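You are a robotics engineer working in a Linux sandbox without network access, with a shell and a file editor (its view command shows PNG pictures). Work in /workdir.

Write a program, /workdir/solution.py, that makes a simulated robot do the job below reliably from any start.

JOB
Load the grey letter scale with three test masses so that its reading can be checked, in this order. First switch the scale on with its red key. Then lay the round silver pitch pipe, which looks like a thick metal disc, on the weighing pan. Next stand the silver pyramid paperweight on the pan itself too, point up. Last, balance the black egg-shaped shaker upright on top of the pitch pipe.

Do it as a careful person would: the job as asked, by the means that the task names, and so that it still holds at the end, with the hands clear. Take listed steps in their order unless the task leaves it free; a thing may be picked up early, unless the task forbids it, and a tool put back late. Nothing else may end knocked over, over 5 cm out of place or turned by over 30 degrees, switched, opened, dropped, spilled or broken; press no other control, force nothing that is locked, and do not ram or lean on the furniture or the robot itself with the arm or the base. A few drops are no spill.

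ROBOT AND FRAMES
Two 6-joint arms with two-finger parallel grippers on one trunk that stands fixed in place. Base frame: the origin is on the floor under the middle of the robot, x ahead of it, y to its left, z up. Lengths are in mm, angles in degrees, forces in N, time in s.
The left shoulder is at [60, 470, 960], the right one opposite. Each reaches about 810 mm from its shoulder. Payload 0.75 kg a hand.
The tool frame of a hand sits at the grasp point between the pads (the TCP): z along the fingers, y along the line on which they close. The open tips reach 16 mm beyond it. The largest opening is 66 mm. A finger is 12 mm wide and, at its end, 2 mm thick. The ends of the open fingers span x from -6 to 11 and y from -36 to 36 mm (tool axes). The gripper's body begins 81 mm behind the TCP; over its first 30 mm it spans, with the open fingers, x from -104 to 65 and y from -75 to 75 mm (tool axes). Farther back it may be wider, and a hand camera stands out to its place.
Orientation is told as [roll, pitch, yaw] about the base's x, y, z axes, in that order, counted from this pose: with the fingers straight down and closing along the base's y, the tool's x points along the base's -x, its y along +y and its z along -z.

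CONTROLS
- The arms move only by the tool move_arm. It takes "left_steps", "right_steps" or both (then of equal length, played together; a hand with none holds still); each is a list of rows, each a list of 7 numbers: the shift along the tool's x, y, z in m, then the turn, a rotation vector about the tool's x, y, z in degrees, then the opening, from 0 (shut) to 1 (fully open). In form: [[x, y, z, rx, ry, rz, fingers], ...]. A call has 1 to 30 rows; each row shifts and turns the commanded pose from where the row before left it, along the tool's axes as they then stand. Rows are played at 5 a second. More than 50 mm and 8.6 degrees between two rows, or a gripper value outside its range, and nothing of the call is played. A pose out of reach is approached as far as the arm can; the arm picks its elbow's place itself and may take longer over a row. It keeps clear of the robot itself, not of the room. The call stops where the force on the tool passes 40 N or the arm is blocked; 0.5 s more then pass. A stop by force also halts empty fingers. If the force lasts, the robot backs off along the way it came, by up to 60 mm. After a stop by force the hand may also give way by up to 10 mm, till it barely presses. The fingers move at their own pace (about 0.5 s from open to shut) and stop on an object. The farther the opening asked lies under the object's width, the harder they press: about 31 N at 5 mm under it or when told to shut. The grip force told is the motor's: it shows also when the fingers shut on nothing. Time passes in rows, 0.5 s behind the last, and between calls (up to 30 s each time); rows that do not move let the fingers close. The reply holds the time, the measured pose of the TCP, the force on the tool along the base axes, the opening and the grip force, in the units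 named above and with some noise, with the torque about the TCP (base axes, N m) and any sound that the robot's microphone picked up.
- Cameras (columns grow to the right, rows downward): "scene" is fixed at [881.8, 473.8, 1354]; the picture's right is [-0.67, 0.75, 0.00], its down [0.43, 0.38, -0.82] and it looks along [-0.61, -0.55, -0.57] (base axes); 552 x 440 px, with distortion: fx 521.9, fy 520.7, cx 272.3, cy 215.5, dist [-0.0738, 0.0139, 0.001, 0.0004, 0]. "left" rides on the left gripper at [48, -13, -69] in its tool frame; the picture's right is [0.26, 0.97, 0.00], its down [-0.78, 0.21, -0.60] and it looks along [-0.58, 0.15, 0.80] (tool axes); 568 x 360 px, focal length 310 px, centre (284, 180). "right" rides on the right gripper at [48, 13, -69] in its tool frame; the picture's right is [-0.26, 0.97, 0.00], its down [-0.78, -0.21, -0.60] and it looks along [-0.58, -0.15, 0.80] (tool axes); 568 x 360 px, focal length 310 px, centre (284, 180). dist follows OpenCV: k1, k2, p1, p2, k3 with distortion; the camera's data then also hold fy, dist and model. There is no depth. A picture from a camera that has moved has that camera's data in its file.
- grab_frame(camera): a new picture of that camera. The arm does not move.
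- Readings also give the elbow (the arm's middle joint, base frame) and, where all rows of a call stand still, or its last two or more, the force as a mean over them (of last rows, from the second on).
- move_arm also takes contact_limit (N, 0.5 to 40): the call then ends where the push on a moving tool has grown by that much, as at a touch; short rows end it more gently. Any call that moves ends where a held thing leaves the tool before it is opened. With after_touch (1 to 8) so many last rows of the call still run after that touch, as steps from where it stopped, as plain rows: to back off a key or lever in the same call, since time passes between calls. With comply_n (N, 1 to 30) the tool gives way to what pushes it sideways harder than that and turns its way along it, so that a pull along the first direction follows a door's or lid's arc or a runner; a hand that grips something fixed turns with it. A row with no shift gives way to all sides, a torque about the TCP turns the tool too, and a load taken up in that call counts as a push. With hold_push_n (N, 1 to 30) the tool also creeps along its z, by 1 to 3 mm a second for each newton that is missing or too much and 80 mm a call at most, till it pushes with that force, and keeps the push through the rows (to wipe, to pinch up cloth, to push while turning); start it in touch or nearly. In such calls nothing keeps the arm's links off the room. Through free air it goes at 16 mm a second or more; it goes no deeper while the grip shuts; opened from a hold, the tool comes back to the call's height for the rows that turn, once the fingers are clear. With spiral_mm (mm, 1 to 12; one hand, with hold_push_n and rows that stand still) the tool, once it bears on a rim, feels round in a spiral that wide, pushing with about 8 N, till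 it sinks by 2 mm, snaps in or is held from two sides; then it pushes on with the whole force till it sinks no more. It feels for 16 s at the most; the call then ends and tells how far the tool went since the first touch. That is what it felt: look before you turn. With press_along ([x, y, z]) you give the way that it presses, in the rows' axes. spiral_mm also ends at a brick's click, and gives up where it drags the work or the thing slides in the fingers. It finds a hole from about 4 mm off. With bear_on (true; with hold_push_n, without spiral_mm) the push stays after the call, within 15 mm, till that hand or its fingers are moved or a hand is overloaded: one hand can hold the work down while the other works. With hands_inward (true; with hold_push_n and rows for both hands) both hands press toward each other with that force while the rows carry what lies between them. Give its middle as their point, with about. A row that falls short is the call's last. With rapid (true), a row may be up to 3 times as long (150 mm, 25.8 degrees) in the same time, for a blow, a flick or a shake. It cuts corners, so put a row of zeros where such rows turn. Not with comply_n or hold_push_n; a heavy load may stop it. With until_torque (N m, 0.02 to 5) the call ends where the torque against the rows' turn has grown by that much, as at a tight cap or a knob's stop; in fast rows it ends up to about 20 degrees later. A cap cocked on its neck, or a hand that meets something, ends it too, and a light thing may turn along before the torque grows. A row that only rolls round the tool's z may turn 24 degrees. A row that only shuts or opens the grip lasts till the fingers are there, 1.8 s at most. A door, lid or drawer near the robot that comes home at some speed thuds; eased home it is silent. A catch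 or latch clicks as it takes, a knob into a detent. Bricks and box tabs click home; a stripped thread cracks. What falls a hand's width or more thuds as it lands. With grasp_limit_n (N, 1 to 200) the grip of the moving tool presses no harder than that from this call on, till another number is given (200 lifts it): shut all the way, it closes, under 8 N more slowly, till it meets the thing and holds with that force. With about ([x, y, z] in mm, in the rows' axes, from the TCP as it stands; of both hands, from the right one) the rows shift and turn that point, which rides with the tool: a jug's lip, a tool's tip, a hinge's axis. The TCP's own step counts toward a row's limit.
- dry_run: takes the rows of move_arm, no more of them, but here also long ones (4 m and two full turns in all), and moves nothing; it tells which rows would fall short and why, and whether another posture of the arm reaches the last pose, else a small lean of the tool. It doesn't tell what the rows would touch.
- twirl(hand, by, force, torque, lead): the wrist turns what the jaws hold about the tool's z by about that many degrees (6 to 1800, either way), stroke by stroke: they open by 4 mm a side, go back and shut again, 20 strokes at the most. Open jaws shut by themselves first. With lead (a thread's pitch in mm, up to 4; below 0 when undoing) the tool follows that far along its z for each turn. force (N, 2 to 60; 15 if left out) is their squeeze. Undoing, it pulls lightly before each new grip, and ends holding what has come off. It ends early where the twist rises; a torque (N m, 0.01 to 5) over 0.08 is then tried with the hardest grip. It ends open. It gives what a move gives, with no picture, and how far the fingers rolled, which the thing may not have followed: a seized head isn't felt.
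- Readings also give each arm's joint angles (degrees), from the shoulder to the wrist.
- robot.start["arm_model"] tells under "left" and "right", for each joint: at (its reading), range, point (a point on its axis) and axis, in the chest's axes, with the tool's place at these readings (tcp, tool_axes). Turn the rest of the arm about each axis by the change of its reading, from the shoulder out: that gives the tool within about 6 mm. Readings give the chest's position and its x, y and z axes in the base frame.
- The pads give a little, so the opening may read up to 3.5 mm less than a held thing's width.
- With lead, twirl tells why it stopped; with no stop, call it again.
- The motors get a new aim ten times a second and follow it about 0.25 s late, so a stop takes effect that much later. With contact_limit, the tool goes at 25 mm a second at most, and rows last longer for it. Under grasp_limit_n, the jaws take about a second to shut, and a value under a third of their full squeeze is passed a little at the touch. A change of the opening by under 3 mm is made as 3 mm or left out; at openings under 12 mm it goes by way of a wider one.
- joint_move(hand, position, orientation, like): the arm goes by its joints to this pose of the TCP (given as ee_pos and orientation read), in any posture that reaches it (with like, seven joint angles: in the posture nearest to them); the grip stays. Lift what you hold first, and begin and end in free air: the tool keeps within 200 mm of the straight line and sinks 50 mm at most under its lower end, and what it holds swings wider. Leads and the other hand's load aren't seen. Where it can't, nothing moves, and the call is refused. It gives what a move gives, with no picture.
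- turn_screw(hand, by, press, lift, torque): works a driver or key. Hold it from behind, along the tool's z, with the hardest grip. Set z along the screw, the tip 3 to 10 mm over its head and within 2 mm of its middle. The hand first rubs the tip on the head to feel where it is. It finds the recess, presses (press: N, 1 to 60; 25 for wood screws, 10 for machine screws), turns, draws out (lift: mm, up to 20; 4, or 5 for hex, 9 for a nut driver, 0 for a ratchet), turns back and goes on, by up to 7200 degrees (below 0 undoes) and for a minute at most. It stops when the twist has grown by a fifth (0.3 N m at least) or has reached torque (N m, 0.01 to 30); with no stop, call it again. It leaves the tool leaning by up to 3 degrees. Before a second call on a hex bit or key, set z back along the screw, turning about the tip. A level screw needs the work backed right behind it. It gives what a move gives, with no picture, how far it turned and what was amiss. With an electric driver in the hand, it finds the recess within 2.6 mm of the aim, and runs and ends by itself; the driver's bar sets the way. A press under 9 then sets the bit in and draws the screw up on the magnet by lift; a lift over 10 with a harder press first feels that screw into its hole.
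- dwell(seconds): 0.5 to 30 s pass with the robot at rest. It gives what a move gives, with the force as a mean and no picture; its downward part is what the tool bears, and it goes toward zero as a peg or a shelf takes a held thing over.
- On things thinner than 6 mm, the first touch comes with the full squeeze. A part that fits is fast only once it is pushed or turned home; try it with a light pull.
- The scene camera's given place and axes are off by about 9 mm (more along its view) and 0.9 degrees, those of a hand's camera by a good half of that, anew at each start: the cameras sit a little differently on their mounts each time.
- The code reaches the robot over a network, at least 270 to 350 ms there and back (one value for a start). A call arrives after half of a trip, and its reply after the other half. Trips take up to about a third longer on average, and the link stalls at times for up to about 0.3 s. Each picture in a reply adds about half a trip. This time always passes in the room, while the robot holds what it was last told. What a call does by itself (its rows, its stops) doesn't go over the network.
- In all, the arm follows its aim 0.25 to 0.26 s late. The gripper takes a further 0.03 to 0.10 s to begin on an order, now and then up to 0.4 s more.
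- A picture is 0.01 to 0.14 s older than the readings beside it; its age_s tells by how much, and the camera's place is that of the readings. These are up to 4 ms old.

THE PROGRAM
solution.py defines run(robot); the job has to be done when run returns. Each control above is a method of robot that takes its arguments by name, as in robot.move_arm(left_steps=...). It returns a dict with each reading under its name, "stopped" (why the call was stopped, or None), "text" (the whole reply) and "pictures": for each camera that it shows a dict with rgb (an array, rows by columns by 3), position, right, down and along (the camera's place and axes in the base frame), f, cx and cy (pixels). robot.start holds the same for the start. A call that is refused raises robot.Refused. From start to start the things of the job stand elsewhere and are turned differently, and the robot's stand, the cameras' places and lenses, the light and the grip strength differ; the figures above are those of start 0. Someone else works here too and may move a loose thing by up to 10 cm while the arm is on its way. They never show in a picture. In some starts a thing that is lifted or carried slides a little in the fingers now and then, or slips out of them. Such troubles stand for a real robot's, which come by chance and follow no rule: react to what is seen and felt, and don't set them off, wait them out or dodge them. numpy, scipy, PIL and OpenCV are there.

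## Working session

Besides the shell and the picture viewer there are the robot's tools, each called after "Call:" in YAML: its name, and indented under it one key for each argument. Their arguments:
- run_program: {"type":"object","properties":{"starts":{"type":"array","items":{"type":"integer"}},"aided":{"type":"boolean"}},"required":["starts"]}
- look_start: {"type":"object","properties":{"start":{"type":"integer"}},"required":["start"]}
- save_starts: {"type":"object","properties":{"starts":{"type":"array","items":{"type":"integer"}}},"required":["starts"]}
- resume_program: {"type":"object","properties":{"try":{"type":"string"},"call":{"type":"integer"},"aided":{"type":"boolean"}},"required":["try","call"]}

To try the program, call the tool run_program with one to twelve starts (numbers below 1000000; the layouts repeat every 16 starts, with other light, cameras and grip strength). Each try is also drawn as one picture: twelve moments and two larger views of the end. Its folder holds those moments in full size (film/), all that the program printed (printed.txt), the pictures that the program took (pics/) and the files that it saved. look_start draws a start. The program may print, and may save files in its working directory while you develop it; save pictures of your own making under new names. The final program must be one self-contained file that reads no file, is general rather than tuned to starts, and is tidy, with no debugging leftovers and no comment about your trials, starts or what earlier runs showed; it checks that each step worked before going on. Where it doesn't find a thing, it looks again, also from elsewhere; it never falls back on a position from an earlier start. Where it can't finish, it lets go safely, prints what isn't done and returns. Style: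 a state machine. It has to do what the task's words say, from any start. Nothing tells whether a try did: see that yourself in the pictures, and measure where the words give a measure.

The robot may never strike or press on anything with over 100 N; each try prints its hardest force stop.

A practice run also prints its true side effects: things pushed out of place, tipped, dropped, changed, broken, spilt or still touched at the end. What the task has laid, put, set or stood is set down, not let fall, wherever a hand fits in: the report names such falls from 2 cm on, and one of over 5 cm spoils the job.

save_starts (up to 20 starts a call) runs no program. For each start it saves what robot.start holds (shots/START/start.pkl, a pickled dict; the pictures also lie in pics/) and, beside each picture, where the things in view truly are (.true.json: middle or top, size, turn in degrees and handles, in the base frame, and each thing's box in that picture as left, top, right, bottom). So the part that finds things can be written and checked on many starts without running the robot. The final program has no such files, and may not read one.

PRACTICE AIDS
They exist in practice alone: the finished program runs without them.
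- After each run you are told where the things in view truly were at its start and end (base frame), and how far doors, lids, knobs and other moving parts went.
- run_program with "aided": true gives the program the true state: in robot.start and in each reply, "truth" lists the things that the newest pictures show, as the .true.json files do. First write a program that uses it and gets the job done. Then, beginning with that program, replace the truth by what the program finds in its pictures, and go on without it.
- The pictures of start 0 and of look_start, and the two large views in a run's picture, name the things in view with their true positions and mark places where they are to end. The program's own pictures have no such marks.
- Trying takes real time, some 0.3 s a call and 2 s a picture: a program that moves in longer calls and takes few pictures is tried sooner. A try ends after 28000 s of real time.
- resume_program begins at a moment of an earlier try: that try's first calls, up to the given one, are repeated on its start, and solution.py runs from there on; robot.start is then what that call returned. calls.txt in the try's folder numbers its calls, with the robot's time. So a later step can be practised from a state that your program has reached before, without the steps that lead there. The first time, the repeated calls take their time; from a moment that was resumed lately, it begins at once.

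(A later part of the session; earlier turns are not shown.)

```bash
cd /workdir && cat build.sh && wc -l src/*.py && cat src/a_head.py src/f_job.py
```

```text
#!/bin/bash
cd /workdir
if [ "$1" = final ]; then cat src/*.py | grep -v '^ *note(' > solution.py; else cat src/*.py devtail.py > solution.py; fi
python3 -c "import solution"
python3 lint.py
  127 src/a_head.py
  164 src/b_shapes.py
  260 src/c_view.py
  258 src/d_arm.py
  373 src/e_plan.py
  453 src/f_job.py
 1635 total
"""Switch the letter scale on and load it with the pitch pipe, the paperweight and the shaker.

The scene camera finds the scale and the things.  The working hand then calibrates its camera on
its own fingers and its joints on the scale, and takes every thing under that camera's eye.
Job at the end of the file is the state machine.  Lengths are in mm, angles in degrees, and poses
are 4 x 4 matrices in the base frame.
"""
from collections import namedtuple

import cv2
import numpy as np
from scipy.spatial.transform import Rotation

UP = np.array([0.0, 0.0, 1.0])
FLAT = np.array([1.0, 1.0, 0.0])
FINGERS_DOWN = np.diag([-1.0, 1.0, -1.0])


# ---------------------------------------------------------------------------- geometry

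def frame(rotation=np.eye(3), origin=(0, 0, 0)):
    pose = np.eye(4)
    pose[:3, :3], pose[:3, 3] = rotation, origin
    return pose


def inverse(pose):
    return frame(pose[:3, :3].T, -pose[:3, :3].T @ pose[:3, 3])


def turn(vector):
    return cv2.Rodrigues(np.radians(np.asarray(vector, float)))[0]


def turn_vector(rotation):
    return Rotation.from_matrix(rotation).as_rotvec(degrees=True)


def standing(origin, yaw=0.0):
    return frame(turn(yaw * UP), origin)


def apply(pose, points):
    return np.asarray(points) @ pose[:3, :3].T + pose[:3, 3]


def shifted(pose, by):
    return frame(pose[:3, :3], pose[:3, 3] + by)


def nudged(pose, change):
    """The pose shifted by change[:3] and turned about its own origin by change[3:]."""
    return frame(turn(change[3:6]) @ pose[:3, :3], pose[:3, 3] + change[:3])


def leeway(*spreads):
    """The changes that a fit may make to a pose, from the likely size of each of the six."""
    return np.diag(spreads)[np.flatnonzero(spreads)].astype(float)


def between(a, b, share):
    return nudged(a, share * np.r_[b[:3, 3] - a[:3, 3], turn_vector(b[:3, :3] @ a[:3, :3].T)])


def length(vectors):
    return np.linalg.norm(vectors, axis=-1)


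def unit(vectors):
    return vectors / (length(vectors)[..., None] + 1e-9)


def heading(vector):
    return np.degrees(np.arctan2(vector[1], vector[0]))


def wrap(angle, period=360):
    return (angle + period / 2) % period - period / 2


def apart(a, b):
    """The level distance between two poses."""
    return length(a[:2, 3] - b[:2, 3])


def lean(pose):
    return np.degrees(np.arccos(np.clip(pose[2, 2], -1, 1)))


def has_fallen(pose):
    return lean(pose) > 20


def has_moved(a, b, distance):
    return apart(a, b) > distance or a[:3, 2] @ b[:3, 2] < 0.95


def ring(radius, z, count):
    angles = np.arange(count) * 2 * np.pi / count
    return np.c_[radius * np.cos(angles), radius * np.sin(angles), np.full(count, z)]


def rectangle(x0, x1, y0, y1, z):
    return np.array([(x0, y0, z), (x1, y0, z), (x1, y1, z), (x0, y1, z)], float)


def grid(*axes):
    return np.stack(np.meshgrid(*axes, indexing="ij"), -1).reshape(-1, len(axes)).astype(float)


def ramp(value, low, high):
    return np.clip((value - low) / (high - low), 0, 1)


def robust_fit(residuals, guess, spread, tolerance=1.5, rounds=3):
    """Gauss-Newton with a Cauchy loss; each unknown is expected within its spread of zero."""
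    spread = np.asarray(spread, float)
    x = np.array(guess, float)
    for _ in range(rounds):
        r = residuals(x)
        slopes = np.array([residuals(x + step) - r for step in 1e-3 * np.eye(len(x))]).T / 1e-3
        weighted = slopes.T / (1 + (r / tolerance) ** 2)
        x -= np.linalg.solve(weighted @ slopes + np.diag(spread ** -2),
                             weighted @ r + x / spread ** 2)
    return x


# ---------------------------------------------------------------------------- the job

class Job:
    """The state machine.  Each state is a method that returns the next state.

    make_room -> find_scale -> calibrate -> survey -> choose, which leads on to
        switch_on                                           while the display is blank,
        [seek ->] approach -> take -> carry -> set_down     for the first mass not yet in place,
        final_check -> finish                               when all is done.
    A state that raises Trouble leads to recover, which frees the hand and goes back to choose.
    """
    PATIENCE = 24  # setbacks before the job is given up
    CALIBRATION_LOOKS = ((330, -20, 0), (300, 0, 20), (260, -20, -20), (220, 0, -10),
                         (220, -15, 15))  # distance, tilt, roll

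    def __init__(self, robot):
        self.robot = robot
        self.arms = [Arm(robot, side) for side in ("left", "right")]
        self.world = self.planner = None
        self.scene_pose = camera_pose(robot.start["pictures"]["scene"])
        self.overviews = []
        self.switched_on = self.checked = False
        self.loaded = set()  # the masses that were set down and then seen in their place
        self.spots = {}
        self.mass = self.grasp = None
        self.held = self.grip_gap = None  # the mass's pose in the tool frame, and the opening
        self.retreats = 0  # setbacks with the mass in hand; it is put back at the first
        self.blocked = []  # masses with the yaw at which the fingers met something
        self.setbacks = 0

    def run(self):
        state = self.make_room
        while state:
            note("STATE", state.__name__)
            try:
                state = state()
            except (Trouble, self.robot.Refused) as trouble:
                print(f"Setback: {trouble}")
                self.setbacks += 6 if isinstance(trouble, DeadEnd) else 1
                state = self.recover if self.setbacks <= self.PATIENCE + 10 else None
        self.report()

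    # ---- states

    def make_room(self):
        """Draw both hands back, out of the scene camera's way."""
        for self.arm in self.arms:
            self.arm.anchor()
            self.park()
        return self.find_scale

    def find_scale(self):
        """Find the scale roughly, and choose the arm that is nearer to it."""
        heights = self.arm.shoulder[2] + np.arange(-300, 0, 8.0)
        for view in self.views_of_the_room():
            found = view.locate_scale(heights, leeway(20, 20, 20, 2, 2, 5))
            if found.score >= World.SURE:
                scale = standing(found.pose[:3, 3], heading(found.pose[:3, 0]))
                display = apply(scale, SCALE.display.mean(0))
                self.arm = min(self.arms, key=lambda arm: length(display - arm.shoulder))
                self.world = World(scale, self.arm.shoulder)
                return self.calibrate
        raise DeadEnd("the letter scale is nowhere to be seen")

    def calibrate(self):
        """Look at the scale from several sides, to learn where it and the hand truly are."""
        arm, world = self.arm, self.world
        pictures, sights, misfit = [], [], np.inf
        for distance, tilt, roll in self.CALIBRATION_LOOKS:
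            arm.settle(arm.looking_at(apply(world.scale, (0, -45, 0)), distance,
                                      world.safe_height() + 15, tilt, roll), within=20)
            pictures.append(arm.picture())
            arm.mount = calibrate_mount(pictures, arm.told_mount, arm.gap)
            view = arm.view(pictures[-1])
            found = view.locate_scale(world.scale[2, 3] + np.arange(-60, 61, 6.0),
                                      leeway(20, 20, 20, 5, 5, 5), world.scale)
            note("scale", found.score)
            if found.score > 0.8:
                sights.append((view, arm.joints, view.marks(SCALE.edges(found.pose, view.eye), 2)))
                guess = standing(found.pose[:3, 3], heading(found.pose[:3, 0]))
                world.places[SCALE], misfit = arm.fit_offsets(sights, guess)
        note("calib", arm.offsets, misfit, arm.mount[:3, 3] - arm.told_mount[:3, 3])
        if len(sights) < 3 or misfit > 0.5:
            raise Trouble("the hand's views of the scale do not agree")
        self.planner, self.overviews = Planner(arm, world), [view for view, _, _ in sights[:3]]
        return self.survey

    def survey(self):
        """Set the scene camera's pose right by the scale, and find the masses in all views."""
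        world = self.world
        self.park()
        view = self.scene_view()
        found = view.locate_scale(world.scale[2, 3] + np.arange(-48, 49, 12.0),
                                  leeway(20, 20, 20, 0.5, 0.5, 5))
        if found.score >= World.SURE and apart(found.pose, world.scale) < 45:
            view.pose = self.scene_pose = world.scale @ inverse(found.pose) @ self.scene_pose
        finds = {shape: better(*(world.search(shape, each, world.scale[:3, 3], 400)
                                 for each in [view] + self.overviews)) for shape in MASSES}
        for shape in sorted(MASSES, key=lambda shape: -finds[shape].score):
            score, pose = finds[shape]
            note(shape.name, score, pose[:3, 3])
            if score >= World.LIKELY and all(apart(pose, other) > 40 for other in
                                             world.without(SCALE, shape).values()):
                world.places[shape] = pose
        return self.choose

    def choose(self):
        """Go on with the first step that is not done."""
        self.mass = None
        if not self.switched_on:
            return self.switch_on
        self.loaded = {shape for shape in self.loaded if self.world.in_place(shape)}
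        for self.mass in MASSES:
            if self.mass not in self.world.places:
                return self.seek
        for self.mass in MASSES:
            if self.mass not in self.loaded:
                if self.mass is not SHAKER:
                    self.spots = self.planner.pan_spots(PIPE in self.loaded)
                elif apart(self.world.places[SHAKER], self.world.places[PIPE]) > 55:
                    self.inspect(PIPE)
                return self.approach
        return self.final_check

    def switch_on(self):
        """Press the red key with the shut fingers, unless the display shows a reading."""
        arm, world = self.arm, self.world
        if not self.display_lit():
            key = apply(world.scale, SCALE.key)
            axes = hand_axes(heading(key - arm.shoulder), 0)
            over = arm.within_reach(frame(axes, key + 15 * UP - axes @ TIPS), 35)
            arm.opening = 0.0
            self.travel(over, within=2.5)
            if world.follow_scale(arm.view(), least=6):
                raise Trouble("the letter scale was moved")
            arm.move(shifted(over, -12 * UP), speed=30)
            arm.press(key[2])
            note("pressed", arm.tips - key)
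            arm.move(shifted(over, 15 * UP), speed=60)
            self.rise()
            arm.grip(1.0)
            if not self.display_lit():
                raise Trouble("the display stayed blank")
        self.switched_on = True
        return self.choose

    def seek(self):
        """Look all round for a mass; a doubtful match counts only close to the scale's keys."""
        world, best = self.world, NOTHING
        front = world.scale @ frame(origin=(0, -60, 0))
        for view in self.views_of_the_desk(front):
            found = world.search(self.mass, view, front[:3, 3], 400)
            if found.score >= World.SURE or apart(found.pose, front) < 260:
                best = better(best, found)
            note("seek", found.score, found.pose[:3, 3])
            if best.score >= World.SURE:
                break
        if best.score < World.LIKELY:
            raise DeadEnd(f"the {self.mass.name} is nowhere to be seen")
        world.places[self.mass] = best.pose
        if best.score < World.SURE:
            self.setbacks += 3
            self.inspect(self.mass)
        return self.choose

    def approach(self):
        """Bring the hand over the mass, and see that all is still where it was."""
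        shape, world = self.mass, self.world
        self.retreats = 0
        direct = bool(self.planner.transfers(shape, self.goal()))
        if not direct:
            self.inspect(shape)
        place = world.places[shape]
        self.retreats = int(has_fallen(place) and (shape is SHAKER or not direct))
        self.grasp = self.best_grasp(turning_cost=0.01)
        self.travel(self.arm.within_reach(standing_off(self.grasp_pose())))
        world.observe(self.scene_view(), but=shape)
        view = self.arm.view()
        world.observe(view, but=shape)
        self.insist_on(shape, view)
        if has_moved(world.places[shape], place, 15):
            raise Trouble(f"the {shape.name} is not where it was")
        self.grasp = self.best_grasp(turning_cost=0.4)
        if abs(wrap(self.grasp.yaw - self.arm.yaw)) > 20:
            self.travel(self.arm.within_reach(standing_off(self.grasp_pose())))
        return self.take

    def take(self):
        """Go down round the mass with a look at each stage, and grip it."""
        arm, shape, world = self.arm, self.mass, self.world
        for rise in [shape.height + 4] * (shape is not PIPE) + [26] * 3:
            place = world.places[shape]
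            arm.settle(drawn_back(self.grasp_pose(), rise), speed=80, within=5)
            self.insist_on(shape, arm.view())
            if has_moved(world.places[shape], place, 8):
                raise Trouble(f"the {shape.name} is not where it was")
            note("off", apply(inverse(self.grasp_pose()), arm.tips)[1])
            if rise == 26 and abs(apply(inverse(self.grasp_pose()), arm.tips)[1]) < 1.2:
                break
        pose = self.grasp_pose()
        tips = apply(pose, TIPS)
        world.unsteady.add(shape)
        arm.move(drawn_back(pose, 6), pose, speed=30)
        arm.lower(tips[2], -2 if shape is SHAKER or has_fallen(world.places[shape]) else 8)
        note("down", arm.tips - tips)
        if arm.tips[2] > tips[2] + 5:
            self.blocked.append((shape, self.grasp.yaw))
            raise Trouble(f"the fingers did not get down beside the {shape.name}")
        arm.grip(0.0)
        found = arm.view().refine(shape, world.places[shape], STANDING, 4)
        note("grip", arm.gap, found.score, found.pose[:3, 3] - world.places[shape][:3, 3])
        if abs(arm.gap + 1.5 - 2 * shape.profile[:, 0].max()) > 4:
            raise Trouble(f"the fingers did not close on the {shape.name}")
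        if found.score >= World.LIKELY:
            world.places[shape] = found.pose
        self.held, self.grip_gap = inverse(arm.pose) @ world.places[shape], arm.gap
        return self.carry

    def carry(self):
        """Carry the mass stage by stage, and plan anew whenever it has slid."""
        cost, end = self.planner.landing(self.mass, self.held, self.goal(), self.arm.yaw)
        if cost == np.inf:
            raise Trouble(f"the place for the {self.mass.name} is out of reach")
        for stage in self.planner.way(self.mass, self.held, end):
            self.arm.settle(stage, speed=60, within=5)
            if self.has_slid():
                return self.carry
        return self.set_down

    def set_down(self):
        """Lower the mass till it is borne, let go, and see whether it stands in its place."""
        arm, shape, world = self.arm, self.mass, self.world
        goal = self.goal()
        for view in (self.scene_view(), arm.view()):
            view.hide(view.project(apply(arm.pose @ self.held, mass_balls(shape)[:, :3])), 8)
            world.observe(view, but=shape)
        if length(self.goal() - goal) > 6:
            return self.carry
        end = shifted(arm.pose, goal - sole(shape, arm.pose @ self.held))
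        arm.move(shifted(end, 6 * UP), end, speed=25)
        if not arm.lower(apply(end, TIPS)[2], 30 if self.retreats else 11):
            raise Trouble(f"nothing bore the {shape.name} where it was to stand")
        note("placed", arm.pose[:3, 3] - end[:3, 3])
        if shape is not SHAKER and not self.retreats and not has_fallen(arm.pose @ self.held):
            world.unsteady.discard(shape)
        self.let_go()
        if self.retreats:
            raise Trouble(f"the {shape.name} was put back for a new grip")
        if not world.in_place(shape):
            raise Trouble(f"the {shape.name} does not stand in its place")
        self.loaded.add(shape)
        return self.choose

    def final_check(self):
        """See once more that the display is lit and that the load stands."""
        world = self.world
        self.switched_on = self.display_lit()
        self.inspect(PAPERWEIGHT)
        self.inspect(SHAKER)
        self.checked = self.switched_on and all(map(world.in_place, MASSES))
        if not self.checked:
            raise Trouble("the last look showed the job undone")
        return self.finish

    def recover(self):
        """Put down what the hand holds and get it clear; then try again or give up."""
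        arm, world = self.arm, self.world
        if self.held is not None:
            self.retreats += 1
            self.follow_opening()
            foot = apply(arm.pose, self.held[:3, 3])
            if arm.gap > 5 and self.retreats <= 3 and not world.bears(self.mass, foot):
                if self.retreats == 1:
                    return self.carry
                world.places[self.mass] = standing(world.ground_under(self.mass, foot))
                return self.set_down
            self.let_go()
        elif self.planner and arm.pose[2, 3] < world.safe_height() - 45:
            if self.grasp and not arm.anchored:
                self.blocked.append((self.mass, self.grasp.yaw))
            arm.move(arm.within_reach(drawn_back(arm.pose, 50)), speed=60)
        arm.grip(1.0)
        if not arm.anchored:
            arm.anchor()
        if self.setbacks >= self.PATIENCE:
            return self.finish
        return self.choose if self.planner else self.make_room

    def finish(self):
        self.park()

    # ---- looking

    def scene_view(self):
        view = View(self.robot.grab_frame(camera="scene")["pictures"]["scene"], self.scene_pose)
        for arm in self.arms * bool(self.planner):
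            view.hide_arm(arm)
        return view

    def views_of_the_room(self):
        """A view by the scene camera, then views by each hand from high up."""
        yield self.scene_view()
        for self.arm in self.arms:
            shoulder = self.arm.shoulder
            for bearing, reach in grid((20, 50, -10), (380, 560)):
                point = apply(standing(shoulder, -np.sign(shoulder[1]) * bearing), (reach, 0, -150))
                self.arm.settle(self.arm.looking_at(point, 350, shoulder[2] + 90, -20), within=20)
                view = self.arm.view()
                self.park()
                yield view

    def views_of_the_desk(self, middle):
        """A view by the scene camera, then views by the hand round a place."""
        self.park()
        yield self.scene_view()
        for point in apply(middle, np.r_[[(0, 0, 0)], ring(200, 0, 8)]):
            outward = (point - self.arm.shoulder) * FLAT
            if length(outward) < 860:
                point -= 60 * unit(outward)  # the camera sees far more beyond it than short of it
                self.travel(self.arm.looking_at(point, 300, self.world.safe_height() + 60, -20))
                yield self.arm.view()

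    def display_lit(self):
        arm, world = self.arm, self.world
        for roll in (0, 30, -30):
            point = apply(world.scale, SCALE.display.mean(0) + (10, 0, 0))
            self.travel(arm.looking_at(point, 200, world.safe_height(), -15, roll))
            view = arm.view()
            world.observe(view)
            found = view.refine(SCALE, world.scale, STANDING, 4)
            contrast = view.display_contrast(found.pose)
            note("display", found.score, contrast)
            if found.score >= World.LIKELY and contrast is not None:
                return contrast > 0.2
            world.follow_scale(self.scene_view())
        raise Trouble("the display cannot be seen")

    def insist_on(self, shape, view):
        """Forget the place of a mass that a close view does not show."""
        if not self.world.look_for(shape, view):
            self.world.empty[shape].append(self.world.places.pop(shape)[:3, 3])
            raise Trouble(f"the {shape.name} is not to be seen where it was")

    def inspect(self, shape):
        """Look at a mass from above."""
        foot = self.world.places[shape][:3, 3]
        self.travel(self.arm.looking_at(foot, 200, self.world.safe_height(), -15))
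        self.insist_on(shape, self.arm.view())

    def follow_opening(self):
        """Whether the fingers have closed on a thinner part of the held mass; follows it if so."""
        if self.arm.gap > self.grip_gap - 1.5:
            return False
        radii, levels = self.mass.profile[:0:-1].T
        level = np.interp(self.arm.gap / 2 + 1.5, radii, levels)
        slide = max(level - apply(inverse(self.held), TIPS)[2], 0)
        self.held, self.grip_gap = self.held @ frame(origin=-slide * UP), self.arm.gap
        note("BIG SLIDE", self.arm.gap, slide)
        return True

    def has_slid(self):
        """Follow the held mass by the opening and by the camera; tells whether it has slid."""
        arm, shape = self.arm, self.mass
        if arm.gap <= 5:
            raise Trouble(f"the {shape.name} slipped out of the fingers")
        before = arm.pose @ self.held
        if self.follow_opening():
            if apart(before, self.world.places[shape]) < apart(before, standing(self.goal())):
                self.retreats = max(self.retreats, 1)
            return True
        view = arm.view()
        guess = view.best_of(shape, [before], grid([0], [0], np.arange(0, -14, -1.0)), 1.2).pose
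        stayed = view.refine(shape, before, leeway(0, 0, 2, 0, 0, 0), 1.5)
        found = view.refine(shape, guess, leeway(0, 0, 2, 0, 0, 0), 1.5)
        note("hold", arm.gap, stayed.score, found.score, "%.1f" % (found.pose[2, 3] - before[2, 3]), apply(inverse(self.world.scale), before[:3, 3]).round().astype(int))
        if found.score < max(0.45, stayed.score - 0.02) or before[2, 3] - found.pose[2, 3] < 2.5:
            return False
        self.held = inverse(arm.pose) @ found.pose
        note("SLID")
        return True

    # ---- moving

    def goal(self):
        """The point that the foot of the mass in hand is to stand on."""
        world, place = self.world, self.world.places[self.mass]
        if self.retreats:
            return world.ground_under(self.mass, apply(place, self.mass.waist * UP))
        if self.mass is SHAKER:
            return apply(world.places[PIPE], PIPE.height * UP)
        return apply(world.scale, self.spots[self.mass])

    def grasp_pose(self):
        return grasp_pose(self.mass, self.world.places[self.mass], *self.grasp[1:])

    def best_grasp(self, turning_cost):
        def cost(grasp):
            blocked = sum(shape is self.mass and abs(wrap(grasp.yaw - yaw)) < 30
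                          for shape, yaw in self.blocked)
            return grasp.cost + turning_cost * abs(wrap(grasp.yaw - self.arm.yaw)) + 60 * blocked

        grasps = self.planner.transfers(self.mass, self.goal())
        if not grasps:
            raise DeadEnd(f"the {self.mass.name} is out of reach")
        note("grasp", self.mass.name, np.round(min(grasps, key=cost)).astype(int))
        return min(grasps, key=cost)

    def raised(self, pose):
        rise = max(self.world.safe_height() - pose[2, 3], 0)
        return self.arm.within_reach(shifted(pose, rise * UP))

    def rise(self):
        self.arm.settle(self.raised(self.arm.pose), within=20)

    def travel(self, pose, within=8.0):
        """Take the empty hand up, over everything and down to a pose."""
        ends = [self.raised(self.arm.pose), self.raised(pose)]
        self.arm.settle(*ends * bool(apart(self.arm.pose, pose) > 10), pose, within=within)

    def park(self):
        arm = self.arm
        outward = unit((arm.home_pose[:3, 3] - arm.shoulder) * FLAT)
        rest = frame(hand_axes(heading(outward), 0), arm.shoulder + 250 * outward + 150 * UP)
        if length(rest[:3, 3] - arm.pose[:3, 3]) > 40:
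            clear = self.raised(arm.pose) if self.planner else arm.pose
            arm.settle(arm.within_reach(shifted(clear, 30 * UP)), rest, within=30)

    def let_go(self):
        """Open the fingers, draw back and look at what they held."""
        arm = self.arm
        place = arm.pose @ self.held
        foot = self.world.ground_under(self.mass, place[:3, 3])
        self.world.places[self.mass] = standing(foot, heading(place[:3, 0]))
        self.held = None
        arm.grip(1.0)
        pose = arm.pose
        arm.move(shifted(pose, 5 * UP), arm.within_reach(drawn_back(pose, 80), 12), speed=60)
        arm.settle(arm.within_reach(standing_off(pose)), within=10)
        self.insist_on(self.mass, arm.view())

    def report(self):
        steps = {"the letter scale is not switched on": self.switched_on,
                 "the pitch pipe is not on the pan": PIPE in self.loaded,
                 "the paperweight is not on the pan": PAPERWEIGHT in self.loaded,
                 "the shaker is not on the pitch pipe": SHAKER in self.loaded,
                 "the last look has not confirmed the load": self.checked}
        undone = [step for step, done in steps.items() if not done]
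        print("Not done: " + "; ".join(undone) if undone else "The scale is on and loaded.")


def run(robot):
    Job(robot).run()
```

```bash
cd /workdir && cat src/b_shapes.py src/c_view.py
```

```text
# ---------------------------------------------------------------------------- what things look like

# Points on a shape's edges, their tangents (anticlockwise as seen) and what lies inside each.
Edges = namedtuple("Edges", "points tangents inside")
# Poses of a mass over a point of the ground: some to scan with, the scan's step, and all of them.
Stances = namedtuple("Stances", "rough step fine")
ANY, BRIGHT, DARK, RED, METAL = range(5)
INWARD_COLOUR = unit(np.array([(0, 0, 0), (1, 1, 1), (-1, -1, -1), (0.85, -0.37, -0.37),
                               (-0.43, 0.17, 0.89)]))


def join(*parts):
    return Edges(*(np.concatenate(field) for field in zip(*parts)))


def only(edges, chosen):
    return Edges(*(field[chosen] for field in edges))


def line(a, b, count, inside):
    share = ((np.arange(count) + 1) / (count + 1))[:, None]
    return Edges(a + share * (b - a), np.tile(unit(b - a), (count, 1)), np.full(count, inside))


def polygon(corners, spacing, inside):
    return join(*(line(a, b, max(1, round(length(b - a) / spacing)), inside)
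                  for a, b in zip(corners, np.roll(corners, -1, 0))))


def silhouette(skin, eye, count, inside):
    """The outline of a convex body as seen from a point."""
    ahead = unit(skin.mean(0) - eye)
    across = unit(np.cross(ahead, np.eye(3)[np.argmin(np.abs(ahead))]))
    rays = skin - eye
    seen = np.c_[rays @ across, rays @ np.cross(across, ahead)] / (rays @ ahead)[:, None]
    order = cv2.convexHull(1000 * seen.astype(np.float32), returnPoints=False).ravel()
    order = np.r_[order, order[0]]
    way = np.r_[0, np.cumsum(length(np.diff(seen[order], axis=0)))]
    at = np.interp((np.arange(count) + 0.5) / count * way[-1], way, np.arange(len(way)))
    a, b = skin[order[at.astype(int)]], skin[order[at.astype(int) + 1]]
    return Edges(a + (at % 1)[:, None] * (b - a), unit(b - a), np.full(count, inside))


def disc_outline(bottom, top, eye):
    """A metal disc's silhouette, and the edge between its side and a face that shows."""
    face = polygon(top if eye[2] > 0 else bottom, 5, ANY)
    sight = unit(eye - face.points)
    shows = ((sight * face.points * FLAT).sum(-1) > 0) & (np.abs(sight[:, 2]) > 0.2)
    return join(silhouette(np.r_[bottom, top], eye, 36, METAL), only(face, shows))


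def upright(yaws):
    return Stances([np.eye(4)], 2.0, [standing((0, 0, 0), yaw) for yaw in yaws])


def tipped(skin, level, leans, yaw_step, rolls=(0,)):
    """Poses with a level of the axis over the origin and with the skin touching the ground."""
    poses = [frame(turn(yaw * UP) @ turn((0, angle, 0)) @ turn(roll * UP))
             for angle, yaw, roll in grid(leans, range(0, 360, yaw_step), rolls)]
    return [shifted(pose, -apply(pose, level * UP) * FLAT - apply(pose, skin).min(0) * UP)
            for pose in poses]


class Shape:
    """A rigid thing.  Its frame has z up and, for a test mass, the origin in the foot's middle.

    A mass is gripped at the level of its waist, with the finger tips lower than that by its bite.
    """

    def outline(self, eye, fallen):
        """The edges that show from a point, all in the shape's own frame."""
        return self.all_edges

    def edges(self, pose, eye):
        own = self.outline(apply(inverse(pose), eye), has_fallen(pose))
        return Edges(apply(pose, own.points), own.tangents @ pose[:3, :3].T, own.inside)


class Scale(Shape):
    """The origin is in the middle of the pan's top, and the keys lie toward -y."""
    name = "letter scale"
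    height = 33.0
    half_pan = np.array([85.0, 68.0])
    key = np.array([35.0, -95.0, -6.8])
    display = rectangle(-70, 10.2, -105.9, -83.6, -9.7)
    pan = rectangle(-84.8, 84.8, -67.6, 67.6, -0.3)
    all_edges = join(line(pan[0], pan[1], 16, BRIGHT), line(pan[1], pan[2], 13, ANY),
                     line(pan[2], pan[3], 16, ANY), line(pan[3], pan[0], 13, ANY),
                     polygon(display, 6, BRIGHT),
                     polygon(rectangle(25, 45, -104.1, -85.9, -6.8), 5, RED))


class PitchPipe(Shape):
    """A metal disc with a label on its top."""
    name = "pitch pipe"
    radius, height, waist, bite = 30.0, 16.0, 7.0, 5.0
    profile = np.array([(30, 0), (30, 16)], float)
    bottom, top = ring(29.7, 0.6, 40), ring(29.7, 15.4, 40)
    rim, label = polygon(top, 5, METAL), polygon(rectangle(-15.5, 15.5, -6, 6, 16), 4, ANY)
    stances = upright(range(0, 180, 15))
    fallen = Stances(tipped(np.r_[bottom, top], 8, (52,), 30), 4.0,
                     tipped(np.r_[bottom, top], 8, (40, 53, 66), 10, range(0, 180, 20)))

    def outline(self, eye, fallen):
        return join(disc_outline(self.bottom, self.top, eye) if fallen else self.rim, self.label)


class Paperweight(Shape):
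    """A four-sided spire on a twelve-sided metal base."""
    name = "paperweight"
    radius, height, waist, bite = 28.8, 72.0, 4.5, 4.0
    profile = np.array([(28, 0), (28, 8), (24.7, 10), (3.3, 72)])
    bottom, top = ring(27.6, 1.2, 24), ring(27.6, 8.6, 24)
    base = join(polygon(ring(28.8, 7.7, 12), 4, METAL), polygon(ring(24.7, 10, 4), 7, ANY))
    ridges = join(*(line(a, b, 6, ANY) for a, b in zip(ring(24.7, 10, 4), ring(3.3, 72, 4))))
    stances = upright(range(0, 90, 6))
    fallen = Stances(tipped(np.r_[bottom, top], 4, (42, 111), 12), 4.0,
                     tipped(np.r_[bottom, top], 4, (40, 111), 6, range(0, 90, 15)))

    def outline(self, eye, fallen):
        edges = join(self.base, self.ridges)
        if fallen:  # the ridges count twice, for the base may look like any grey strip
            edges = join(disc_outline(self.bottom, self.top, eye), self.ridges, self.ridges)
        sight = edges.points + np.arange(3, 80, 4)[:, None, None] * unit(eye - edges.points)
        width = np.interp(sight[..., 2], (10, 72), (24.2, 2.8), left=0, right=0)
        in_base = (length(sight[..., :2]) < 27) & (np.abs(sight[..., 2] - 4) < 3.5)
        return only(edges, ((np.abs(sight[..., :2]).sum(-1) >= width) & ~in_base).all(0))


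class Shaker(Shape):
    """A black egg with a flat foot, known by its silhouette."""
    name = "shaker"
    radius, height, waist, bite = 27.5, 68.0, 20.5, 11.5
    profile = np.array([(15.5, 0), (27.2, 20.5), (19.8, 57), (10.3, 64.5), (0.5, 68)])
    skin = np.vstack([ring(r, z, 32) for r, z in profile])
    stances = upright([0])
    fallen = Stances(tipped(skin, 30, (67, 102), 45), 5.0, tipped(skin, 30, (42, 67, 102), 12))

    def outline(self, eye, fallen):
        return silhouette(self.skin, eye, 48, DARK)


SCALE, PIPE, PAPERWEIGHT, SHAKER = Scale(), PitchPipe(), Paperweight(), Shaker()
MASSES = (PIPE, PAPERWEIGHT, SHAKER)

TIPS = np.array([4.1, 0.0, 15.5])  # midway between the finger tips, in the tool frame


def finger_corners(gap, side):
    """A finger's silhouette in the tool frame: down its back, across its tip, up its face."""
    corners = np.array([(17, 18.7, -23.6), (9, 2.1, 15.5), (9, -0.2, 15.5), (-0.7, -0.2, 15.5),
                        (-14.7, 3.7, -23.6)])
    return (corners + (0, gap / 2, 0)) * (1, side, 1)


def finger_edges(gap):
    parts = []
    for side in (-1, 1):
        corners = finger_corners(gap, side)
        parts += [line(*corners[i:i + 2][::side], count, DARK)
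                  for i, count in ((0, 16), (2, 5), (3, 16))]
    return join(*parts)


# ---------------------------------------------------------------------------- pictures

Found = namedtuple("Found", "score pose")
EdgeMarks = namedtuple("EdgeMarks", "pixels normals weights")
NOTHING = Found(0.0, np.eye(4))
STANDING, LYING = leeway(5, 5, 0.6, 0, 0, 10), leeway(5, 5, 2, 3, 3, 10)


def better(*finds):
    return max(finds, key=lambda found: found.score)


def camera_pose(picture):
    axes = np.array([picture["right"], picture["down"], picture["along"]]).T
    return frame(Rotation.from_matrix(axes).as_matrix(), picture["position"])


def warmth(log_colour):
    """Log of red over blue: about 0.9 on wood and under 0.4 on anything grey."""
    return log_colour[..., 0] - log_colour[..., 2]


class View:
    """A picture with the pose of its camera; finds shapes in it by their edges."""

    def __init__(self, picture, pose):
        self.pose = pose
        self.focal = np.array([picture["f"], picture.get("fy", picture["f"])])
        self.centre = np.array([picture["cx"], picture["cy"]]) - 0.5
        self.distortion = np.array(picture.get("dist", np.zeros(5)), float)
        self.image = cv2.GaussianBlur(np.asarray(picture["rgb"], np.float32), (0, 0), 0.8)
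        self.free = np.zeros(self.image.shape[:2], np.float32)
        self.free[3:-3, 3:-3] = 1
        self._softened = {}

    @property
    def eye(self):
        return self.pose[:3, 3]

    def project(self, points, pose=None):
        own = apply(inverse(self.pose if pose is None else pose), points)
        flat = own[..., :2] / np.maximum(own[..., 2:], 1)
        if self.distortion.any():
            k1, k2, p1, p2, k3 = self.distortion
            x, y = flat[..., :1], flat[..., 1:]
            r = np.minimum(x * x + y * y, 1.5)
            flat = flat * (1 + r * (k1 + r * (k2 + r * k3))) + np.concatenate(
                [2 * p1 * x * y + p2 * (r + 2 * x * x), p1 * (r + 2 * y * y) + 2 * p2 * x * y], -1)
        return flat * self.focal + self.centre

    def point_at(self, pixel, z):
        flat = ((pixel - self.centre) / self.focal).reshape(1, 1, 2)
        flat = cv2.undistortPoints(flat, np.eye(3), self.distortion).ravel()
        ray = self.pose[:3, :3] @ np.r_[flat, 1]
        return self.eye + ray * (z - self.eye[2]) / ray[2]

    def pixels_per_mm(self, point):
        return self.focal[0] / max((point - self.eye) @ self.pose[:3, 2], 70)

    @staticmethod
    def sample(image, pixels):
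        flat = np.clip(pixels.reshape(-1, 2), -10, 10000).astype(np.float32)
        table = np.pad(flat, ((0, -len(flat) % 256), (0, 0))).reshape(-1, 256, 2)
        values = cv2.remap(image, table, None, cv2.INTER_LINEAR, borderMode=cv2.BORDER_REPLICATE)
        values = values.reshape((-1,) + image.shape[2:])[:len(flat)]
        return values.reshape(pixels.shape[:-1] + image.shape[2:])

    def hide(self, pixels, margin=4):
        hull = cv2.convexHull(np.clip(pixels, -1e4, 1e4).round().astype(np.int32))
        cv2.fillConvexPoly(self.free, hull, 0)
        cv2.polylines(self.free, [hull], True, 0, 2 * margin + 1)

    def hide_fingers(self, mount, gap):
        for side in (-1, 1):
            corners = self.project(finger_corners(gap, side), mount)
            corners[[0, 4]] += 6 * (corners[[0, 4]] - corners[[1, 3]])
            self.hide(corners)

    def hide_arm(self, arm):
        hand = apply(arm.pose, np.r_[grid((-104, 65), (-75, 75), (-81, -150)),
                                     grid((0,), (-38, 38), (16,))])
        self.hide(self.project(hand))
        joints = [arm.shoulder, arm.elbow, apply(arm.pose, arm.wrist), hand.mean(0)]
        for link in zip(joints, joints[1:]):
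            self.hide(self.project(np.array(link)), round(45 * self.pixels_per_mm(link[1])))

    def wood_around(self, points):
        """The share of the surroundings of each point that has the colour of wood."""
        around = self.project(points[:, None] + ring(50, 0, 8))
        return ramp(warmth(self.sample(self.softened(8.0), around)), 0.45, 0.65).mean(-1)

    def share_in_sight(self, points):
        return self.sample(self.free, self.project(points)).mean(-1)

    def inward(self, edges):
        along = unit(self.project(edges.points + 0.2 * edges.tangents) - self.project(edges.points))
        return np.stack([along[:, 1], -along[:, 0]], -1)

    def softened(self, probe):
        if probe not in self._softened:
            self._softened[probe] = np.log(cv2.GaussianBlur(self.image, (0, 0), 0.4 * probe) + 8)
        return self._softened[probe]

    def match(self, edges, shifts, slack):
        """How well, from 0 to 1, the edges show within slack (mm) of each shifted place."""
        probe = float(np.clip(round(slack * self.pixels_per_mm(edges.points.mean(0))), 1.5, 8))
        pixels, step = self.project(edges.points + shifts[:, None]), probe * self.inward(edges)
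        inner, outer = (self.sample(self.softened(probe), pixels + s) for s in (step, -step))
        change = inner - outer
        lighter = change.mean(-1)
        differs = ramp(length(change), 0.07, 0.4)
        greyer = ramp(-warmth(change), 0.05, 0.25)
        metal = np.maximum(greyer, differs * ramp(warmth(outer), 0.65, 0.45))
        evidence = np.choose(edges.inside, [
            differs, ramp(lighter, 0.05, 0.35),
            ramp(-lighter, 0.05, 0.4) * ramp(inner.mean(-1), np.log(110), np.log(75)),
            ramp(change[..., 0] - change[..., 1], 0.05, 0.35),
            metal * ramp(warmth(inner), 0.75, 0.55)])
        free = self.sample(self.free, pixels)
        return (evidence * free).sum(-1) / np.maximum(free.sum(-1), 0.6 * len(edges.points))

    def marks(self, edges, reach):
        """Where the picture has each edge, within reach (pixels) of where it is expected."""
        pixels, normals = self.project(edges.points), self.inward(edges)
        offsets = np.arange(-round(2 * reach) - 3, round(2 * reach) + 4) / 2
        profile = self.sample(self.image, pixels[:, None] + offsets[:, None] * normals[:, None])
        slope = profile[:, 2:] - profile[:, :-2]
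        on_grey = warmth(np.log(profile[:, 0] + 8)) < 0.5
        unsigned = (edges.inside == ANY) | ((edges.inside == METAL) & on_grey)
        rise = np.where(unsigned[:, None], length(slope),
                        np.einsum("ijk,ik->ij", slope, INWARD_COLOUR[edges.inside]))
        before, here, after, offsets = rise[:, :-2], rise[:, 1:-1], rise[:, 2:], offsets[2:-2]
        peaks = np.maximum(here, 0) * (here >= before) * (here >= after)
        best = np.arange(len(pixels)), np.argmax(peaks * np.exp(-0.5 * (offsets / reach) ** 2), 1)
        bend = np.minimum(before[best] - 2 * here[best] + after[best], -1e-6)
        offset = offsets[best[1]] + np.clip((before[best] - after[best]) / (4 * bend), -0.5, 0.5)
        found = pixels + offset[:, None] * normals
        free = self.sample(self.free, pixels) * self.sample(self.free, found)
        return EdgeMarks(found, normals, ramp(peaks[best], 2, 9) * free)

    def misfit(self, points, marks, pose=None):
        """The weighted distances of points from their marks, in units of a mark's precision."""
        away = ((self.project(points, pose) - marks.pixels) * marks.normals).sum(-1)
        return away * marks.weights / 0.5

    def refine(self, shape, pose, ways, slack=2.5):
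        """Fit a shape's pose to the picture, by changes of the given ways."""
        amounts = np.zeros(len(ways))
        for share in (1, 0.6, 0.35):
            now = nudged(pose, amounts @ ways)
            edges = shape.edges(now, self.eye)
            marks = self.marks(edges, max(share * slack * self.pixels_per_mm(now[:3, 3]), 1.5))
            own = apply(inverse(now), edges.points)
            amounts = robust_fit(lambda x: self.misfit(apply(nudged(pose, x @ ways), own), marks),
                                 amounts, np.ones(len(ways)), tolerance=4 * share, rounds=2)
        pose = nudged(pose, amounts @ ways)
        return Found(self.judge(shape, pose), pose)

    def judge(self, shape, pose):
        """From 0 to 1: whether the shape's edges are there, and exactly in their place."""
        edges = shape.edges(pose, self.eye)
        room = 0.7 + 0.5 * self.pixels_per_mm(pose[:3, 3])
        marks, pixels = self.marks(edges, 2.5 * room), self.project(edges.points)
        exact = marks.weights * ramp(length(marks.pixels - pixels), 1.5 * room, 0.7 * room)
        in_sight = max(self.share_in_sight(edges.points), 0.6)
        return float(np.sqrt(self.match(edges, np.zeros((1, 3)), 1.5)[0] * exact.mean() / in_sight))

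    def best_of(self, shape, poses, shifts, slack):
        scores = np.array([self.match(shape.edges(pose, self.eye), shifts, slack)
                           for pose in poses])
        i, j = np.unravel_index(scores.argmax(), scores.shape)
        return Found(scores[i, j], shifted(poses[i], shifts[j]))

    def find_mass(self, shape, stances, around, radius, plausible):
        """The best match on the level of a point and near it, weighted by how plausible it is."""
        tile, step = 40.0, stances.step
        shifts = grid(*[np.arange(-tile / 2, tile / 2, step)] * 2, [0])
        count = np.ceil(radius / tile - 0.5)
        trials = [np.zeros((1, 7))]  # score, place, direction of the mass's axis
        for middle in around + tile * grid(*[np.arange(-count, count + 1)] * 2, [0]):
            places = middle + shifts
            for stance in stances.rough * bool(self.share_in_sight(middle + 2 * shifts[::7])):
                weights = plausible(places, stance[:3, 2]) * (length(places - around) <= radius)
                if weights.any():
                    edges = shape.edges(shifted(stance, middle), self.eye)
                    telling = only(edges, (edges.inside != ANY) | has_fallen(stance))
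                    scores = self.match(telling, shifts, 1.1 * step)
                    trials.append(np.c_[weights * scores, places, 0 * places + stance[:3, 2]])
        scores, places, axes = np.split(np.vstack(trials), (1, 4), axis=1)
        best = NOTHING
        for _ in range(8):
            if scores.max() < max(0.2, best.score - 0.25):
                break
            place, axis = places[scores.argmax()], axes[scores.argmax()]
            scores[(length(places - place) < 7) & (axes @ axis > 0.9)] = 0
            poses = [shifted(pose, place) for pose in stances.fine if pose[:3, 2] @ axis > 0.8]
            guess = self.best_of(shape, poses, 0.75 * step * grid(*[range(-2, 3)] * 2, [0]), 1.8)
            score, pose = self.refine(shape, guess.pose, STANDING if axis[2] == 1 else LYING)
            best = better(best, Found(score * plausible(place[None], axis)[0], pose))
        return best

    def find_scale(self, heights):
        """Try every red spot as the scale's key, at every height and turn."""
        colour = np.log(self.image + 8)
        red = ((colour[..., 0] - colour[..., 1] > 0.5) & (colour[..., 1] - colour[..., 2] < 0.4)
               & (self.image[..., 0] > 60))
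        red = cv2.morphologyEx(red.astype(np.uint8), cv2.MORPH_CLOSE, np.ones((5, 5)))
        _, _, stats, middles = cv2.connectedComponentsWithStats(red)
        best = NOTHING
        for area, pixel in zip(stats[1:, cv2.CC_STAT_AREA], middles[1:]):
            keys = np.array([self.point_at(pixel, z + SCALE.key[2]) for z in heights])
            key = keys.mean(0)
            if area < 12 or not 60 < area / self.pixels_per_mm(key) ** 2 < 1100:
                continue
            poses = [standing(key, yaw) @ frame(origin=-SCALE.key) for yaw in range(0, 360, 3)]
            best = better(best, self.best_of(SCALE, poses, keys - key, 5))
        return best

    def locate_scale(self, heights, ways, guess=None):
        """The scale where it is expected if it shows there, or else wherever it does."""
        def fitted(pose):
            return self.refine(SCALE, self.refine(SCALE, pose, ways, 9).pose, ways, 4)

        found = NOTHING if guess is None else fitted(guess)
        if found.score < 0.85:
            other = self.find_scale(heights)
            found = better(found, fitted(other.pose)) if other.score else found
        return found

    def display_contrast(self, scale):
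        """How much darker the darkest marks on the display are than it, or None if hidden."""
        low, high = SCALE.display[0] + (20, 4, 0), SCALE.display[2] - (20, 4, 0)
        xs, ys = np.arange(low[0], high[0], 0.5), np.arange(low[1], high[1], 0.5)
        points = apply(scale, grid(xs, ys, [low[2]]))
        if self.share_in_sight(points) < 0.99:
            return None
        grey = np.log(self.sample(self.image, self.project(points)).mean(-1) + 8)
        marks = cv2.morphologyEx(grey.reshape(len(xs), len(ys)), cv2.MORPH_BLACKHAT,
                                 np.ones((13, 13)))
        return float(np.percentile(marks, 98))


def calibrate_mount(pictures, mount, gap):
    """The hand camera's true pose in the tool frame, from where it sees the open fingers."""
    views = [View(picture, mount) for picture in pictures]
    mean = View({**pictures[0], "rgb": np.mean([view.image for view in views], 0)}, mount)
    edges = finger_edges(gap)
    shifts = grid(*[np.arange(-21, 21.1, 1.5)] * 3)
    change = np.r_[-shifts[mean.match(edges, shifts, 1.2).argmax()], 0, 0, 0]
    for reach in (6, 4, 2.5, 2):
        for view in views:
            view.pose = nudged(mount, change)
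        marks = [view.marks(edges, reach) for view in views]
        change = robust_fit(
            lambda x: np.concatenate([mean.misfit(edges.points, m, nudged(mount, x))
                                      for m in marks]),
            change, (5, 5, 5, 0.25, 0.25, 0.25), tolerance=reach / 2)
    return nudged(mount, change)
```

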